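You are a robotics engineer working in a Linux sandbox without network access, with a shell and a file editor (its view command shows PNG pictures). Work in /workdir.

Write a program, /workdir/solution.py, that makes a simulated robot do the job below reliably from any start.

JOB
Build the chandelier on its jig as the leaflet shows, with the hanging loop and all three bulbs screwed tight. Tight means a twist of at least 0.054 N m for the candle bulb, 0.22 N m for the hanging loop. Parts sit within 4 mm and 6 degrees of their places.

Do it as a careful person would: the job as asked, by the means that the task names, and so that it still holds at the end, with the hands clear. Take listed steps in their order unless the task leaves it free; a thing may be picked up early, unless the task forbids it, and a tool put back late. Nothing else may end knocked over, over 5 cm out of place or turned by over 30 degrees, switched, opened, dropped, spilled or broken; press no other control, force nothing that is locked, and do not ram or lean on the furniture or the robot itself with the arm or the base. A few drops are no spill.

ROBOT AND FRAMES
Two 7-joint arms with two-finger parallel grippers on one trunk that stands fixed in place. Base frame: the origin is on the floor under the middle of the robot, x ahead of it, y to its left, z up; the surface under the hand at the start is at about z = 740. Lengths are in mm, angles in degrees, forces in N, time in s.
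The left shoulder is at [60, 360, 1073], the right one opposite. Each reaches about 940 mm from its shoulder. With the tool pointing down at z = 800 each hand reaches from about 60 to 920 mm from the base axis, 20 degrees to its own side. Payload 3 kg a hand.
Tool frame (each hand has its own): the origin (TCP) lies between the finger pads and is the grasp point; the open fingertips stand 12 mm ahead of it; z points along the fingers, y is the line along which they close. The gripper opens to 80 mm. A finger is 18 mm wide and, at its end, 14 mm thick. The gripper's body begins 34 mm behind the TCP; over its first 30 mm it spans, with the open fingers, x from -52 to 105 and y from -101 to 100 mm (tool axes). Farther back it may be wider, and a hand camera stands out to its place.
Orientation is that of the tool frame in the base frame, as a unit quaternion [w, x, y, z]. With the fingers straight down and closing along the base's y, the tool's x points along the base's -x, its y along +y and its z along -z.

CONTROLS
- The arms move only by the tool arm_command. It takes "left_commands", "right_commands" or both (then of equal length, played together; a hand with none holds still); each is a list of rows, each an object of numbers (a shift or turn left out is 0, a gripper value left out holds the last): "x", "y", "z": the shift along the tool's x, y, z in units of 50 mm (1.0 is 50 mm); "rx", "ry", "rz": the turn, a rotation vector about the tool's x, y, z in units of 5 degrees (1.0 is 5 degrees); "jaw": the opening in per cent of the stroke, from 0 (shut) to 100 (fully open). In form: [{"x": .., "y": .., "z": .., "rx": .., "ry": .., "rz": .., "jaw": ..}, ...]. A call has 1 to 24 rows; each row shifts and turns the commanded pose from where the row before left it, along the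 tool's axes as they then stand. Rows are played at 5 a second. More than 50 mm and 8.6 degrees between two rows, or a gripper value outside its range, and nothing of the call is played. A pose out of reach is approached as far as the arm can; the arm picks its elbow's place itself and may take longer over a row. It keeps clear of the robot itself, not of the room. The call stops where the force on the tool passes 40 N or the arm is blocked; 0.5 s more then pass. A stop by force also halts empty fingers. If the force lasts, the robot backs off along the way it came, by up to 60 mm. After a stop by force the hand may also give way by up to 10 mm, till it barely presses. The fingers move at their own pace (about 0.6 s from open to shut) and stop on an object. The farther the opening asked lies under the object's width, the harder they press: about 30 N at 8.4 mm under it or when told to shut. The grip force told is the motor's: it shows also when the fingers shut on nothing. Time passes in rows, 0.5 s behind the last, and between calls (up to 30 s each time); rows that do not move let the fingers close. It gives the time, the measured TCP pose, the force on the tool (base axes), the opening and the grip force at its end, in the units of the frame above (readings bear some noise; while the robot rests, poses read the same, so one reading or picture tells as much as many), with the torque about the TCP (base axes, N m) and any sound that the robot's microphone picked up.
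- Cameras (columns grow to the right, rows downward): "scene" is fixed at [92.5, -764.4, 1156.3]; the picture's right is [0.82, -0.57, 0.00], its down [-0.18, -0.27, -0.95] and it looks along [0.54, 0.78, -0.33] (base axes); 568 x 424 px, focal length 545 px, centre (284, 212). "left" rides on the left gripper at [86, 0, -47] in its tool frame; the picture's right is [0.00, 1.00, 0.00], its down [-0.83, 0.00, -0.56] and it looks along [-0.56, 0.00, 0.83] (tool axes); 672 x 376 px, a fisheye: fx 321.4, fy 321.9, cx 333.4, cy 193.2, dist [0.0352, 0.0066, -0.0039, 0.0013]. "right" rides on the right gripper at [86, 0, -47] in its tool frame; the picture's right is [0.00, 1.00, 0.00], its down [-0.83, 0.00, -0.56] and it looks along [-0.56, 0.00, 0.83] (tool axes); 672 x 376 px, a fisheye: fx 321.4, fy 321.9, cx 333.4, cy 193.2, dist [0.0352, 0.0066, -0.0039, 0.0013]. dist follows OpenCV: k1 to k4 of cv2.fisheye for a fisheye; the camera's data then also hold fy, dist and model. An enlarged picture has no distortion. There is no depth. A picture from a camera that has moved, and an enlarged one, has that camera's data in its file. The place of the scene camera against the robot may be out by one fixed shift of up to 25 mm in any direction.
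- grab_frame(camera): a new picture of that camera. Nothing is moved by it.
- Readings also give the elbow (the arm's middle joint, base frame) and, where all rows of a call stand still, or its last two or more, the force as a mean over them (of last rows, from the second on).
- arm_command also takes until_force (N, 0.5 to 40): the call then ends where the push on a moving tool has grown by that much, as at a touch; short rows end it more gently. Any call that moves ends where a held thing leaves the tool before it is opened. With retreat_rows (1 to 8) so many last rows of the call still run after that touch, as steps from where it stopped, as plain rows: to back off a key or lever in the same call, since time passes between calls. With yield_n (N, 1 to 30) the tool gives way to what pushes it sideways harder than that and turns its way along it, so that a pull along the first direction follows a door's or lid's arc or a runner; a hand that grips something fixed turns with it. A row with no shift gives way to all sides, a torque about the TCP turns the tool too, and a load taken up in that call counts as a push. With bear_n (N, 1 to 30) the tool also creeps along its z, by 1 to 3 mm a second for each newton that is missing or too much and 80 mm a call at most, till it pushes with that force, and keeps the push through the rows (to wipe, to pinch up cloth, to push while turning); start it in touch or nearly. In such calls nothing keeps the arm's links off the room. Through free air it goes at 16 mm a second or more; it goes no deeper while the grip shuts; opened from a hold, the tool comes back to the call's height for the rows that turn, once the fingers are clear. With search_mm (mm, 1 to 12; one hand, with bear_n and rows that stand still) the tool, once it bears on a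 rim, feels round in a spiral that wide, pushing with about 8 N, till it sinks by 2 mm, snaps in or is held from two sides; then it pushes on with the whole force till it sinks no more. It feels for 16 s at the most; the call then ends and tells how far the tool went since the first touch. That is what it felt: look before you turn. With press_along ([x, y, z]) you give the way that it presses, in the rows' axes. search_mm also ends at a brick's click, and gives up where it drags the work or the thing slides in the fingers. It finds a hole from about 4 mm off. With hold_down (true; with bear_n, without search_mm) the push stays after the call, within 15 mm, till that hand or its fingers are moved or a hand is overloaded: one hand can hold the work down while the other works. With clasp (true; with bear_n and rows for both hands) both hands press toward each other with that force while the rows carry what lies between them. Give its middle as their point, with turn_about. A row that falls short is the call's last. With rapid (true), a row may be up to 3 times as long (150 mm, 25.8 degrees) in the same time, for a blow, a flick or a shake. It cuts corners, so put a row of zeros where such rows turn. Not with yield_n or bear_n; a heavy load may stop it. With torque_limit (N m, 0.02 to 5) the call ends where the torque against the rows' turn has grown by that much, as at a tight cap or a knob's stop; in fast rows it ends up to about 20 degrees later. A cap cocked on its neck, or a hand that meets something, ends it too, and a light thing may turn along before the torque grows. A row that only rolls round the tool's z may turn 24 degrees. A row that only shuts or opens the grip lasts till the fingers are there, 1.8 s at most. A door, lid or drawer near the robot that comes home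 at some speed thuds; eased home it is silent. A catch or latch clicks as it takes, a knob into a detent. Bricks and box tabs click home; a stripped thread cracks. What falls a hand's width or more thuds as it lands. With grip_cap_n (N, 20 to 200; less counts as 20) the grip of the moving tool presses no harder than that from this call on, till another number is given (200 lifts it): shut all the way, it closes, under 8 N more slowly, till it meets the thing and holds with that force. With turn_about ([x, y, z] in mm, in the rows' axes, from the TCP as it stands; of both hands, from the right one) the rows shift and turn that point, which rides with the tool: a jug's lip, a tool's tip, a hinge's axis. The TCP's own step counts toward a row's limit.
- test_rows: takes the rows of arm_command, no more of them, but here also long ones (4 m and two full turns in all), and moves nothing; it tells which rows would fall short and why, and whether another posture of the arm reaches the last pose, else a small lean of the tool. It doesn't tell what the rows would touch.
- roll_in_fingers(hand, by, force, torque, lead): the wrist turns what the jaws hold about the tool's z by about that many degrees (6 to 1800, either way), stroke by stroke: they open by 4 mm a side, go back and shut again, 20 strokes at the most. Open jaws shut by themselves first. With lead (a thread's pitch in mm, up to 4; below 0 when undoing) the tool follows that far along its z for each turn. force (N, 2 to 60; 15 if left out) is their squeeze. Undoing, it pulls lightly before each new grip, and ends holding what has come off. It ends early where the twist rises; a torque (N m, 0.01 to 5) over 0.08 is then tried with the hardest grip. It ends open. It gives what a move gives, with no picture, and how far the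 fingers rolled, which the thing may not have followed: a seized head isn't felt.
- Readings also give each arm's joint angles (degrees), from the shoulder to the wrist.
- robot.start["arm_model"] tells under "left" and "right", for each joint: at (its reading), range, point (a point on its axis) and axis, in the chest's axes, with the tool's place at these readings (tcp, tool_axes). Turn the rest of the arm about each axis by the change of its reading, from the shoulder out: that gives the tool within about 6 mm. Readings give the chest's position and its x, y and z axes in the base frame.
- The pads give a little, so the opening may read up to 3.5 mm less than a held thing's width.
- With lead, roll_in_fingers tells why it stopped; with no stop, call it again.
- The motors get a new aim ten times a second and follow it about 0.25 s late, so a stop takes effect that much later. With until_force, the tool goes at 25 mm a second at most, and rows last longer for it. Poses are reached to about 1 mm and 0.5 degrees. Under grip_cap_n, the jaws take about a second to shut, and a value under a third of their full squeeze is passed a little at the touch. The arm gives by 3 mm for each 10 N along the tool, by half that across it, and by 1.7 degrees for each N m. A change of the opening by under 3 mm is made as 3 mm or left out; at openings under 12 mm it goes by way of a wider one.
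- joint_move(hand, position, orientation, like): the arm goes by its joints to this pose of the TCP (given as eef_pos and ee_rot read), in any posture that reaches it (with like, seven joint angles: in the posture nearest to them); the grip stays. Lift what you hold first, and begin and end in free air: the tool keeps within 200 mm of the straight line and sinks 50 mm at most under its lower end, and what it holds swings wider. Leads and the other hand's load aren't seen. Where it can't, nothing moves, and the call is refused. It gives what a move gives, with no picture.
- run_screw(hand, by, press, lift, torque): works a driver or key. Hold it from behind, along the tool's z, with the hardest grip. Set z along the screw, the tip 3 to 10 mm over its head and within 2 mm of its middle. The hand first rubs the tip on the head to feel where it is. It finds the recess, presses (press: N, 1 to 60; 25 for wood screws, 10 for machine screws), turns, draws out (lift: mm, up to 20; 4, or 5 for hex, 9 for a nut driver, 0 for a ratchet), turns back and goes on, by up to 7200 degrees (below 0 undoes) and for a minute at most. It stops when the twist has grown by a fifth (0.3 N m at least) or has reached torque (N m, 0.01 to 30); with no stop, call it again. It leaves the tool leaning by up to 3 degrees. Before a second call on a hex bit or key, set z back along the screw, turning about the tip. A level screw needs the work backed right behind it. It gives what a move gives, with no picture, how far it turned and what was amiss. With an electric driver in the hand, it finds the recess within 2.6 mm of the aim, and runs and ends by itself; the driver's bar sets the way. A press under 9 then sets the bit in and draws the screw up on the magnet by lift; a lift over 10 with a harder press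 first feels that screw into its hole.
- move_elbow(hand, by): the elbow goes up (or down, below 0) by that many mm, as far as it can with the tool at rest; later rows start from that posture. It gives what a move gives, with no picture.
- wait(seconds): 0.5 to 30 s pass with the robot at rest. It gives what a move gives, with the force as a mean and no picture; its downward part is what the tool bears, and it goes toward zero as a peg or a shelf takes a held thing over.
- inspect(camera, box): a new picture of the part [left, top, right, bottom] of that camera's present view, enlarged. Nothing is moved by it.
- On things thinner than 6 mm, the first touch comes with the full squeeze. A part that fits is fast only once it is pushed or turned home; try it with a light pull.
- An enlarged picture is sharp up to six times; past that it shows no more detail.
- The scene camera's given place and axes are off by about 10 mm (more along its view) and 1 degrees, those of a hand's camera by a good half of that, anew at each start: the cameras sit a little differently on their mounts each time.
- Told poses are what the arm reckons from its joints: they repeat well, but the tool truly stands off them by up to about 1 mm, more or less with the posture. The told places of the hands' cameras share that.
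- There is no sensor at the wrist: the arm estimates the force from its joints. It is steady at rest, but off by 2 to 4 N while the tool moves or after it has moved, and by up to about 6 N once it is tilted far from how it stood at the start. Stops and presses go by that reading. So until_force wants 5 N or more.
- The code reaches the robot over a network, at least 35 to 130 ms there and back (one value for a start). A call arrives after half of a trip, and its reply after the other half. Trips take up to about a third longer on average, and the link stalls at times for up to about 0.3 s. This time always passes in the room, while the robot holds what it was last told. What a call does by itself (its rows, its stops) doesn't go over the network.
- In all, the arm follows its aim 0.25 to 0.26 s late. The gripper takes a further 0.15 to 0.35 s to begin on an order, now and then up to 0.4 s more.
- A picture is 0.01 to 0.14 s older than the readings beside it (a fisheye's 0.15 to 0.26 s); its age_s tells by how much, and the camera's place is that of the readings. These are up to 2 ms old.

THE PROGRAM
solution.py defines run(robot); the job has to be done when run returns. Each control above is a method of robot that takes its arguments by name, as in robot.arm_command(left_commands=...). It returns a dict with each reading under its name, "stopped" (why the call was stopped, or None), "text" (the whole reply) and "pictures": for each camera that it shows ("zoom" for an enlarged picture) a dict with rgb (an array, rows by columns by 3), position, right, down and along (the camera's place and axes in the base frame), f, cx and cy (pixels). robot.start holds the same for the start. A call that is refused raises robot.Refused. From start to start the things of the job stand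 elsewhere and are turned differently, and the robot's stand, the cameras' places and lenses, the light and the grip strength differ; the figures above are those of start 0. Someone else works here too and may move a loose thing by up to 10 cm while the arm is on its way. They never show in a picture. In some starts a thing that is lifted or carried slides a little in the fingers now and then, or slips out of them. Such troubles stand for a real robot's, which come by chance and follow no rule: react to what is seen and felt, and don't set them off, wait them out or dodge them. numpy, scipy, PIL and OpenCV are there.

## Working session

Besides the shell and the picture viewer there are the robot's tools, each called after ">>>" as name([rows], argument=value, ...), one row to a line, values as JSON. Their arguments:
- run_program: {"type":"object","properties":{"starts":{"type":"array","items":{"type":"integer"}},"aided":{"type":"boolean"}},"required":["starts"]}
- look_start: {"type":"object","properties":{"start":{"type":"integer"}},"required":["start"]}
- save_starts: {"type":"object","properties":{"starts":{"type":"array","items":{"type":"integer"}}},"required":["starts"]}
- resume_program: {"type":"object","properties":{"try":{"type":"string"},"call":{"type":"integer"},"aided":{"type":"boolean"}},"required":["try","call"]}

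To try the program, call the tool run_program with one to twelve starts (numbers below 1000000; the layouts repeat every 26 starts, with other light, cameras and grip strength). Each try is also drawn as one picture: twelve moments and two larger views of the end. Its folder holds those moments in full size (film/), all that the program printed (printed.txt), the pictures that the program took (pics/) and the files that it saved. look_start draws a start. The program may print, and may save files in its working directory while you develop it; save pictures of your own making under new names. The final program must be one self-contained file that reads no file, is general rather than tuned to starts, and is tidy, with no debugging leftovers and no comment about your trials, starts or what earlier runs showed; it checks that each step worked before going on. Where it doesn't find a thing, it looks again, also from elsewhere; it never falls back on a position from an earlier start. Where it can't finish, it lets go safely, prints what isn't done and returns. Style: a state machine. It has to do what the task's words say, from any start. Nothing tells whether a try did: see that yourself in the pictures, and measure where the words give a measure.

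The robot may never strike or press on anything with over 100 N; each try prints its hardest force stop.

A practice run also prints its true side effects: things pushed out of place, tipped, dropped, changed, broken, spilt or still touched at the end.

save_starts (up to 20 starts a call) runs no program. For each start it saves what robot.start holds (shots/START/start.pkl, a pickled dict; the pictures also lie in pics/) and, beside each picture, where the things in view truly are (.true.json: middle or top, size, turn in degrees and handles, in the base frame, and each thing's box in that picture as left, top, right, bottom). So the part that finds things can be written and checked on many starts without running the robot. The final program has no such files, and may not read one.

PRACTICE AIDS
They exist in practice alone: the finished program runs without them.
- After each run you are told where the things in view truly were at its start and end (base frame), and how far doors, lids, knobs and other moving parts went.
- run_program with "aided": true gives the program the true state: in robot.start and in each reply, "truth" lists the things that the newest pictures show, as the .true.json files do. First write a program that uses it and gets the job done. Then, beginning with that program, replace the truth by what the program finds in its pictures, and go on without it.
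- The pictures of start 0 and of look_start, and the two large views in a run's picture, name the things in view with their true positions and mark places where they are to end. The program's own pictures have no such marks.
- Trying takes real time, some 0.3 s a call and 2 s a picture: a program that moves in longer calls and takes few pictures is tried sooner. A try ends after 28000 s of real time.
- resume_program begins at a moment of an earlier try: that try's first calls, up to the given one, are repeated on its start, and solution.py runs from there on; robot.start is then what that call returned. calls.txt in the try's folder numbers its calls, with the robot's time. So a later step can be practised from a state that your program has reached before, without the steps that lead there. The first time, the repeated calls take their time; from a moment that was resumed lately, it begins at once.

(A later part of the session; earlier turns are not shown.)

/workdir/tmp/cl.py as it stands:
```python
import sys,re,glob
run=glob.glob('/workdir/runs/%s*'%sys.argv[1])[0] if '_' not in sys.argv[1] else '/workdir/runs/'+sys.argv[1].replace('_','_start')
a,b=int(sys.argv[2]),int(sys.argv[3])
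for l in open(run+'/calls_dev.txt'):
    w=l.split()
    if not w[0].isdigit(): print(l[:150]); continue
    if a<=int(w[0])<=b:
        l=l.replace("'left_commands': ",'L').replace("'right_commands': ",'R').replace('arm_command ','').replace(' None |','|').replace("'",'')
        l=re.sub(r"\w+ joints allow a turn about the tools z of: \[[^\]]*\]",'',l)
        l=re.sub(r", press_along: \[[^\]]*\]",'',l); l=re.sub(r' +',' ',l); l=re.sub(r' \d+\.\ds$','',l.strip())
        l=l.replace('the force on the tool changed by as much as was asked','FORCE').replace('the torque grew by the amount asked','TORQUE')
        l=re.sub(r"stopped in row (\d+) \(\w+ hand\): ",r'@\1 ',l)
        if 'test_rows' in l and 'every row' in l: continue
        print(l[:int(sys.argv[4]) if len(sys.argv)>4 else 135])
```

>>> run_program(starts=[237,240,242,244,247,255], aided=true)

```text
start 237: the program ran to its end; ended at 2485 s after 1621 calls; force stops 0; side effects: none; picture: runs/049_start237/film.png
truly, at the start (base frame, mm): chandelier arm middle [717.0, 260.0, 803.0], turned -180.0 degrees; brass cup middle [514.0, 90.0, 747.0], turned 129.0 degrees; candle sleeve middle [818.0, 198.0, 765.0], turned 73.0 degrees; glass shade middle [518.0, -53.0, 795.0], turned 162.0 degrees; chandelier arm middle [717.0, 330.0, 803.0], turned -180.0 degrees; brass cup middle [579.0, 233.0, 747.0], turned 6.0 degrees; candle sleeve middle [546.0, 453.0, 765.0], turned -112.0 degrees; glass shade middle [540.0, -363.0, 795.0], turned 60.0 degrees; chandelier arm middle [717.0, 400.0, 803.0], turned -180.0 degrees; brass cup middle [644.0, 518.0, 747.0], turned 86.0 degrees; candle sleeve middle [735.0, 156.0, 765.0], turned -180.0 degrees; glass shade middle [902.0, -288.0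, 795.0], turned 93.0 degrees; hub cover middle [639.0, -72.0, 755.0], turned -80.0 degrees; stem column middle [830.0, -421.0, 777.0], turned -174.0 degrees; brass collar middle [620.0, -418.0, 752.0], turned -70.0 degrees; candle bulb middle [557.0, -182.0, 757.0], turned 34.0 degrees
truly, at the end (base frame, mm): chandelier arm middle [738.0, 50.0, 818.0], turned 0.0 degrees; brass cup middle [599.0, -58.0, 825.0], turned -68.0 degrees; candle sleeve middle [599.0, 158.0, 846.0], turned -6.0 degrees; glass shade middle [599.0, 157.0, 876.0], turned -84.0 degrees; chandelier arm middle [622.0, 117.0, 818.0], turned 120.0 degrees; brass cup middle [599.0, 158.0, 824.0], turned -72.0 degrees; candle sleeve middle [785.0, 50.0, 846.0], turned 1.0 degrees; glass shade middle [599.0, -57.0, 877.0], turned 122.0 degrees; chandelier arm middle [622.0, -17.0, 819.0], turned -120.0 degrees; brass cup middle [785.0, 51.0, 824.0], turned -67.0 degrees; candle sleeve middle [599.0, -58.0, 847.0], turned -38.0 degrees; glass shade middle [784.0, 51.0, 876.0], turned 35.0 degrees; hub cover middle [661.0, 50.0, 827.0], turned -140.0 degrees; stem column middle [660.0, 50.0, 879.0], turned -95.0 degrees; brass collar middle [660.0, 50.0, 929.0], turned -96.0 degrees; candle bulb middle [786.0, 50.0, 891.0], turned -117.0 degrees
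R 380 FETCH column the right arm did not get through: stopped in row 3 (right h
R 449 FETCH collar the right arm did not get through: stopped in row 3 (right h
R 682 FETCH cup the cup is not where it should be
R 1173 FETCH bulb there is no room for the hand at the bulb
The chandelier is built.

start 240: the program ran to its end; ended at 2330 s after 1467 calls; force stops 0; side effects: none; picture: runs/049_start240/film.png
truly, at the start (base frame, mm): chandelier arm middle [667.0, 210.0, 803.0], turned -180.0 degrees; brass cup middle [759.0, 70.0, 747.0], turned -40.0 degrees; candle sleeve middle [509.0, 305.0, 765.0], turned -80.0 degrees; glass shade middle [700.0, -138.0, 795.0], turned 145.0 degrees; chandelier arm middle [667.0, 280.0, 803.0], turned -180.0 degrees; brass cup middle [461.0, -77.0, 747.0], turned -154.0 degrees; candle sleeve middle [480.0, 188.0, 765.0], turned -38.0 degrees; glass shade middle [496.0, -380.0, 795.0], turned 93.0 degrees; chandelier arm middle [667.0, 350.0, 803.0], turned -180.0 degrees; brass cup middle [787.0, 175.0, 747.0], turned 172.0 degrees; candle sleeve middle [441.0, 324.0, 765.0], turned 171.0 degrees; glass shade middle [774.0, -435.0, 795.0], turned 170.0 degrees; hub cover middle [537.0, -235.0, 755.0], turned 53.0 degrees; stem column middle [431.0, -243.0, 777.0], turned -174.0 degrees; brass collar middle [572.0, -378.0, 752.0], turned 40.0 degrees; candle bulb middle [471.0, 112.0, 757.0], turned 67.0 degrees
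truly, at the end (base frame, mm): chandelier arm middle [572.0, -67.0, 819.0], turned -120.0 degrees; brass cup middle [548.0, 107.0, 824.0], turned -49.0 degrees; candle sleeve middle [549.0, -107.0, 847.0], turned -158.0 degrees; glass shade middle [548.0, 109.0, 876.0], turned 156.0 degrees; chandelier arm middle [571.0, 67.0, 818.0], turned 120.0 degrees; brass cup middle [734.0, 1.0, 824.0], turned 58.0 degrees; candle sleeve middle [734.0, 0.0, 846.0], turned -66.0 degrees; glass shade middle [733.0, 0.0, 876.0], turned -77.0 degrees; chandelier arm middle [688.0, 0.0, 818.0], turned 0.0 degrees; brass cup middle [549.0, -107.0, 825.0], turned 74.0 degrees; candle sleeve middle [548.0, 108.0, 846.0], turned 152.0 degrees; glass shade middle [549.0, -107.0, 877.0], turned -147.0 degrees; hub cover middle [611.0, 0.0, 827.0], turned -136.0 degrees; stem column middle [610.0, 0.0, 879.0], turned -176.0 degrees; brass collar middle [610.0, 0.0, 929.0], turned 98.0 degrees; candle bulb middle [547.0, 108.0, 891.0], turned 10.0 degrees
The chandelier is built.

start 242: the program ran to its end; ended at 2302 s after 1462 calls; force stops 0; side effects: none; picture: runs/049_start242/film.png
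truly, at the start (base frame, mm): chandelier arm middle [667.0, 310.0, 803.0], turned -180.0 degrees; brass cup middle [758.0, 69.0, 747.0], turned 0.0 degrees; candle sleeve middle [731.0, 155.0, 765.0], turned -79.0 degrees; glass shade middle [545.0, -144.0, 795.0], turned 13.0 degrees; chandelier arm middle [667.0, 380.0, 803.0], turned -180.0 degrees; brass cup middle [513.0, 239.0, 747.0], turned 11.0 degrees; candle sleeve middle [695.0, 243.0, 765.0], turned 11.0 degrees; glass shade middle [760.0, -304.0, 795.0], turned -137.0 degrees; chandelier arm middle [667.0, 450.0, 803.0], turned -180.0 degrees; brass cup middle [596.0, 546.0, 747.0], turned 22.0 degrees; candle sleeve middle [483.0, 580.0, 765.0], turned -99.0 degrees; glass shade middle [497.0, -242.0, 795.0], turned -53.0 degrees; hub cover middle [630.0, -380.0, 755.0], turned -4.0 degrees; stem column middle [486.0, 27.0, 777.0], turned -128.0 degrees; brass collar middle [697.0, -164.0, 752.0], turned 64.0 degrees; candle bulb middle [744.0, -10.0, 757.0], turned -176.0 degrees
truly, at the end (base frame, mm): chandelier arm middle [572.0, 167.0, 818.0], turned 119.0 degrees; brass cup middle [547.0, -6.0, 824.0], turned -139.0 degrees; candle sleeve middle [547.0, -7.0, 847.0], turned 64.0 degrees; glass shade middle [735.0, 99.0, 877.0], turned -107.0 degrees; chandelier arm middle [571.0, 34.0, 818.0], turned -121.0 degrees; brass cup middle [549.0, 208.0, 824.0], turned -5.0 degrees; candle sleeve middle [549.0, 209.0, 847.0], turned -48.0 degrees; glass shade middle [549.0, 209.0, 876.0], turned 59.0 degrees; chandelier arm middle [687.0, 100.0, 819.0], turned 0.0 degrees; brass cup middle [734.0, 100.0, 825.0], turned 63.0 degrees; candle sleeve middle [734.0, 100.0, 848.0], turned 115.0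 degrees; glass shade middle [546.0, -6.0, 876.0], turned -121.0 degrees; hub cover middle [609.0, 100.0, 827.0], turned -14.0 degrees; stem column middle [609.0, 100.0, 879.0], turned 102.0 degrees; brass collar middle [609.0, 100.0, 929.0], turned 85.0 degrees; candle bulb middle [546.0, -7.0, 892.0], turned -24.0 degrees
The chandelier is built.

start 244: the program ran to its end; ended at 2599 s after 1648 calls; force stops 0; side effects: none; picture: runs/049_start244/film.png
truly, at the start (base frame, mm): chandelier arm middle [767.0, 310.0, 803.0], turned -180.0 degrees; brass cup middle [555.0, 45.0, 747.0], turned -118.0 degrees; candle sleeve middle [507.0, 252.0, 765.0], turned 84.0 degrees; glass shade middle [811.0, -108.0, 795.0], turned -159.0 degrees; chandelier arm middle [767.0, 380.0, 803.0], turned -180.0 degrees; brass cup middle [599.0, 373.0, 747.0], turned -106.0 degrees; candle sleeve middle [542.0, 201.0, 765.0], turned 26.0 degrees; glass shade middle [899.0, 82.0, 795.0], turned 12.0 degrees; chandelier arm middle [767.0, 450.0, 803.0], turned -180.0 degrees; brass cup middle [649.0, 248.0, 747.0], turned 137.0 degrees; candle sleeve middle [737.0, 231.0, 765.0], turned -6.0 degrees; glass shade middle [650.0, -230.0, 795.0], turned -47.0 degrees; hub cover middle [570.0, -80.0, 755.0], turned 63.0 degrees; stem column middle [812.0, -4.0, 777.0], turned -134.0 degrees; brass collar middle [545.0, -208.0, 752.0], turned -126.0 degrees; candle bulb middle [906.0, 162.0, 757.0], turned 115.0 degrees
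truly, at the end (base frame, mm): chandelier arm middle [787.0, 100.0, 818.0], turned 0.0 degrees; brass cup middle [835.0, 99.0, 824.0], turned 114.0 degrees; candle sleeve middle [647.0, -8.0, 847.0], turned 64.0 degrees; glass shade middle [649.0, 206.0, 877.0], turned -137.0 degrees; chandelier arm middle [672.0, 167.0, 819.0], turned 120.0 degrees; brass cup middle [648.0, -8.0, 824.0], turned -103.0 degrees; candle sleeve middle [835.0, 99.0, 847.0], turned -153.0 degrees; glass shade middle [836.0, 99.0, 876.0], turned -16.0 degrees; chandelier arm middle [671.0, 33.0, 818.0], turned -121.0 degrees; brass cup middle [648.0, 207.0, 825.0], turned -131.0 degrees; candle sleeve middle [649.0, 207.0, 848.0], turned -105.0 degrees; glass shade middle [648.0, -8.0, 876.0], turned 2.0 degrees; hub cover middle [710.0, 99.0, 827.0], turned 83.0 degrees; stem column middle [709.0, 100.0, 879.0], turned -177.0 degrees; brass collar middle [709.0, 100.0, 929.0], turned 120.0 degrees; candle bulb middle [835.0, 99.0, 892.0], turned -129.0 degrees
R 180 FETCH arm the cup is not where it should be
The chandelier is built.

start 247: the program ran to its end; ended at 2407 s after 1581 calls; force stops 0; side effects: none; picture: runs/049_start247/film.png
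truly, at the start (base frame, mm): chandelier arm middle [567.0, 210.0, 803.0], turned -180.0 degrees; brass cup middle [600.0, 93.0, 747.0], turned -42.0 degrees; candle sleeve middle [471.0, 308.0, 765.0], turned -77.0 degrees; glass shade middle [711.0, -62.0, 795.0], turned 168.0 degrees; chandelier arm middle [567.0, 280.0, 803.0], turned -180.0 degrees; brass cup middle [335.0, -39.0, 747.0], turned -94.0 degrees; candle sleeve middle [415.0, 260.0, 765.0], turned -139.0 degrees; glass shade middle [805.0, -348.0, 795.0], turned 55.0 degrees; chandelier arm middle [567.0, 350.0, 803.0], turned -180.0 degrees; brass cup middle [443.0, 446.0, 747.0], turned -134.0 degrees; candle sleeve middle [428.0, 370.0, 765.0], turned -6.0 degrees; glass shade middle [561.0, -451.0, 795.0], turned -18.0 degrees; hub cover middle [403.0, -249.0, 755.0], turned -159.0 degrees; stem column middle [404.0, -429.0, 777.0], turned -7.0 degrees; brass collar middle [425.0, -359.0, 752.0], turned 46.0 degrees; candle bulb middle [425.0, 43.0, 757.0], turned -137.0 degrees
truly, at the end (base frame, mm): chandelier arm middle [471.0, 67.0, 818.0], turned 120.0 degrees; brass cup middle [448.0, -108.0, 824.0], turned 149.0 degrees; candle sleeve middle [448.0, 108.0, 846.0], turned -98.0 degrees; glass shade middle [634.0, 1.0, 877.0], turned -179.0 degrees; chandelier arm middle [471.0, -67.0, 818.0], turned -120.0 degrees; brass cup middle [633.0, 1.0, 825.0], turned -103.0 degrees; candle sleeve middle [633.0, 1.0, 847.0], turned 133.0 degrees; glass shade middle [448.0, 107.0, 876.0], turned -45.0 degrees; chandelier arm middle [587.0, 1.0, 819.0], turned 0.0 degrees; brass cup middle [448.0, 107.0, 824.0], turned 157.0 degrees; candle sleeve middle [448.0, -107.0, 847.0], turned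 -65.0 degrees; glass shade middle [449.0, -108.0, 876.0], turned 93.0 degrees; hub cover middle [510.0, 1.0, 827.0], turned -19.0 degrees; stem column middle [509.0, 0.0, 879.0], turned 61.0 degrees; brass collar middle [509.0, 0.0, 929.0], turned 91.0 degrees; candle bulb middle [447.0, 109.0, 891.0], turned 36.0 degrees
R 1324 TRUE_UP bulb the left camera does not see the cup well
R 1384 TRUE_UP bulb the right camera does not see the cup well
R 1417 TRUE_UP bulb the right camera does not see the cup well
R 1428 TRUE_UP bulb the left camera does not see the cup well
The chandelier is built.

start 255: the program ran to its end; ended at 2418 s after 1547 calls; force stops 0; side effects: none; picture: runs/049_start255/film.png
truly, at the start (base frame, mm): chandelier arm middle [517.0, 60.0, 803.0], turned -180.0 degrees; brass cup middle [335.0, 286.0, 747.0], turned 180.0 degrees; candle sleeve middle [345.0, -19.0, 765.0], turned 98.0 degrees; glass shade middle [566.0, -436.0, 795.0], turned 14.0 degrees; chandelier arm middle [517.0, 130.0, 803.0], turned -180.0 degrees; brass cup middle [537.0, -24.0, 747.0], turned 173.0 degrees; candle sleeve middle [288.0, -68.0, 765.0], turned 146.0 degrees; glass shade middle [290.0, -318.0, 795.0], turned 117.0 degrees; chandelier arm middle [517.0, 200.0, 803.0], turned -180.0 degrees; brass cup middle [266.0, 110.0, 747.0], turned 140.0 degrees; candle sleeve middle [469.0, -12.0, 765.0], turned 179.0 degrees; glass shade middle [393.0, -372.0, 795.0], turned -70.0 degrees; hub cover middle [320.0, -190.0, 755.0], turned -43.0 degrees; stem column middle [754.0, -217.0, 777.0], turned 146.0 degrees; brass collar middle [393.0, -462.0, 752.0], turned 144.0 degrees; candle bulb middle [599.0, -301.0, 757.0], turned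 -14.0 degrees
truly, at the end (base frame, mm): chandelier arm middle [537.0, -150.0, 819.0], turned 0.0 degrees; brass cup middle [399.0, -257.0, 824.0], turned 41.0 degrees; candle sleeve middle [397.0, -43.0, 846.0], turned 62.0 degrees; glass shade middle [583.0, -150.0, 877.0], turned -12.0 degrees; chandelier arm middle [422.0, -217.0, 818.0], turned -120.0 degrees; brass cup middle [397.0, -43.0, 824.0], turned -173.0 degrees; candle sleeve middle [583.0, -150.0, 847.0], turned -63.0 degrees; glass shade middle [399.0, -257.0, 876.0], turned -35.0 degrees; chandelier arm middle [421.0, -83.0, 818.0], turned 120.0 degrees; brass cup middle [583.0, -150.0, 825.0], turned -129.0 degrees; candle sleeve middle [398.0, -258.0, 846.0], turned 148.0 degrees; glass shade middle [397.0, -44.0, 876.0], turned 40.0 degrees; hub cover middle [460.0, -150.0, 827.0], turned -72.0 degrees; stem column middle [459.0, -150.0, 879.0], turned 86.0 degrees; brass collar middle [459.0, -150.0, 929.0], turned -166.0 degrees; candle bulb middle [396.0, -42.0, 891.0], turned -17.0 degrees
The chandelier is built.
```

```bash
cd /workdir/tmp; python3 cl.py 049_237 368 386 260; echo; python3 cl.py 049_237 440 452 260; grep -n "TROUBLE" ../runs/049_start237/dev.txt | cut -c1-400
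```

```text
368 556.5 {R1} p [659.3 51. 858.2] F [0.2 2.2 2.2] M [-0.15, 0.2, 0.01] w 42.2 0.0 None q [45, 47, -2, 85, -55, 56, -61] e [266, -161, 1230] |
369 559.2 {R11} p [659.8 51.5 982.9] F [0.8 3. 1. ] M [-0.22, 0.15, -0.21] w 42.2 0.0 None q [44, 36, 0, 86, -52, 64, -70] e [241, -186, 1281] |
370 inspect {camera: right, box: [264, 234, 396, 364]}
371 561.3 {R1} p [659.8 51.5 982.9] F [0.8 3.1 0.9] M [-0.24, 0.16, -0.22] w 38.9 0.1 None q [44, 36, -1, 86, -52, 64, -70] e [241, -186, 1281] |
373 566.5 {R22} p [ 831.3 -420.5 884.4] F [-1.7 0.7 1.3] M [-0.13, -0.09, -0.01] w 38.9 0.0 None q [-2, 48, -3, 77, 5, 46, -8] e [349, -376, 1224] |
374 568.3 {R6} p [ 831.8 -420.2 843.4] F [-0.6 0.8 2.6] M [-0.13, 0.1, 0.13] w 38.9 0.1 None q [-2, 52, -3, 76, 5, 42, -8] e [359, -377, 1204] |
375 inspect {camera: right, box: [255, 95, 389, 333]}
376 569.3 {R1, until_force: 12} p [ 829.9 -419.8 843. ] F [-0.9 0.7 1.8] M [0.01, -0.05, -0.02] w 38.9 0.1 None q [-2, 51, -3, 77, 5, 42, -7] e [358, -376, 1206] |
377 570.3 {R1, until_force: 12} p [ 828.7 -420.3 834.9] F [-1.3 0.8 1.1] M [-0.15, -0.15, 0.02] w 38.9 0.1 None q [-2, 52, -3, 78, 5, 40, -7] e [359, -375, 1204] |
378 572.1 {R6, until_force: 8} p [ 829.9 -420.5 809.9] F [-1.7 1.3 0.8] M [-0.19, -0.14, 0.1] w 38.9 0.1 None q [-2, 55, -3, 77, 5, 38, -7] e [365, -376, 1188] |
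379 573.3 {R1} p [ 829.9 -420.5 809.8] F [-1.6 1.4 0.9] M [-0.18, -0.14, 0.1] w 21.1 41.5 None q [-2, 55, -3, 77, 5, 38, -7] e [365, -376, 1188] |
380 574.7 {R3} p [ 829.7 -420.6 844.6] F [-1.6 1.3 0.7] M [-0.18, -0.07, -0.08] w 0.0 32.2 @3 the held thing left the tool; the commanded pose is now the measured one q [-2, 51, -3, 78, 4, 41, -7] e [357, -375, 1208] | @3 the held thing left the tool; the comm
381 575.7 wait {seconds: 0.5} p [ 829.6 -420.7 844.4] F [-1.6 1.5 0.6] M [-0.19, -0.1, -0.07] w 0.0 32.7 None q [-2, 51, -3, 78, 4, 41, -7] e [357, -375, 1208] |
383 577.9 {R7} p [ 761.2 -418.4 968.9] F [-1.2 -0.9 1.1] M [0.2, -0.09, 0.04] w 0.0 32.5 None q [-1, 38, -5, 77, 2, 72, -6] e [318, -372, 1273] |
384 578.8 joint_move {hand: right, position: [761.1999999981564, -418.3999999998854, 968.8999999989393], orientation: [-0.06100808410675441, 0.001000132526417704, 0.9981322612875112, -0.0030003975790414677], like: [-4.531505631738403, 37.61356973103488, -1.264
385 580.6 {R6} p [ 761.3 -418.4 968.7] F [-2.4 -0.6 0.4] M [0.09, -0.19, 0.11] w 0.0 32.6 None q [-4, 38, -1, 77, 0, 72, -4] e [318, -378, 1273] |
386 581.6 wait {seconds: 0.5} p [ 761.3 -418.4 968.7] F [-2.3 -0.6 0.3] M [0.08, -0.18, 0.11] w 0.0 32.3 None q [-4, 38, -1, 77, 0, 72, -4] e [318, -378, 1273] |

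440 667.4 {R21} p [ 619.3 -418.7 888.6] F [-1.8 0. 0.8] M [-0.03, -0.05, 0.0] w 54.0 0.0 None q [17, 23, -23, 117, 8, 52, -21] e [254, -336, 1334] |
441 668.7 joint_move {hand: right, position: [619.2999999999992, -418.7, 888.5999999999992], orientation: [-0.08496211534295244, -0.08696122393925737, 0.992557418065315, -0.006996880087066379], like: [1.224044357828292, 21.424607099883293, -6.869999999999997, 
442 669.6 joint_move {hand: right, position: [619.2999999999998, -418.70000000000033, 888.5999999999996], orientation: [-0.08496211534295241, -0.08696122393925716, 0.9925574180653151, -0.006996880087066701], like: [-5.3884362680468785, 21.28385624022629, 3.495
443 671.5 {R6} p [ 620.4 -419.1 794.2] F [-1.7 -0.1 1.9] M [0.07, -0.22, 0.13] w 54.0 0.0 None q [-5, 32, 0, 116, -4, 41, -13] e [298, -382, 1296] |
444 inspect {camera: right, box: [245, 200, 409, 357]}
445 672.5 {R1, until_force: 12} p [ 619.8 -417. 790.5] F [-1.1 -0.4 0.6] M [0.08, -0.21, 0.1] w 54.0 0.1 None q [-5, 33, 0, 116, -4, 41, -12] e [299, -382, 1294] |
446 673.3 {R1, until_force: 12} p [ 620.2 -417.3 785.1] F [-1.8 0.3 1.7] M [0.04, -0.24, 0.09] w 54.0 0.0 None q [-5, 34, 0, 116, -4, 40, -12] e [302, -382, 1291] |
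447 675.3 {R7, until_force: 8} p [ 619.5 -416.9 754.1] F [-2.3 -0.4 1.3] M [0.02, -0.27, 0.16] w 54.0 0.1 None q [-5, 37, 0, 115, -4, 38, -12] e [317, -383, 1274] |
448 677.0 {R1} p [ 619.4 -416.8 754. ] F [-2.4 -0.2 1.2] M [0.01, -0.28, 0.17] w 34.8 42.0 None q [-5, 37, 0, 115, -4, 38, -12] e [317, -383, 1274] |
449 678.1 {R3} p [ 619.3 -417. 789.4] F [-1.1 0.5 0.6] M [-0.07, -0.04, -0.07] w 0.0 23.2 @3 the held thing left the tool; the commanded pose is now the measured one q [-5, 33, 0, 116, -4, 41, -12] e [299, -381, 1294] | @3 the held thing left the tool; the com
450 679.2 wait {seconds: 0.5} p [ 619.3 -416.9 789.2] F [-1.4 0.7 0.4] M [-0.07, -0.06, -0.06] w 0.0 23.5 None q [-5, 33, 0, 116, -4, 41, -12] e [300, -381, 1294] |
452 681.5 {R8} p [ 587. -417.3 969.1] F [-0.9 0.7 0.9] M [0.1, -0.05, 0.0] w 0.0 22.5 None q [-5, 12, -1, 116, -1, 66, -5] e [205, -374, 1365] |
334:## recover call 380 t 574.7 column TROUBLE: the right arm did not get through: stopped in row 3 (right hand): the held thing left the tool; the commanded pose is now the measured one
369:## recover call 449 t 678.1 collar TROUBLE: the right arm did not get through: stopped in row 3 (right hand): the held thing left the tool; the commanded pose is now the measured one
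422:## recover call 682 t 1090.8 cup TROUBLE: the cup is not where it should be
573:## recover call 1173 t 1820.8 bulb TROUBLE: there is no room for the hand at the bulb
```

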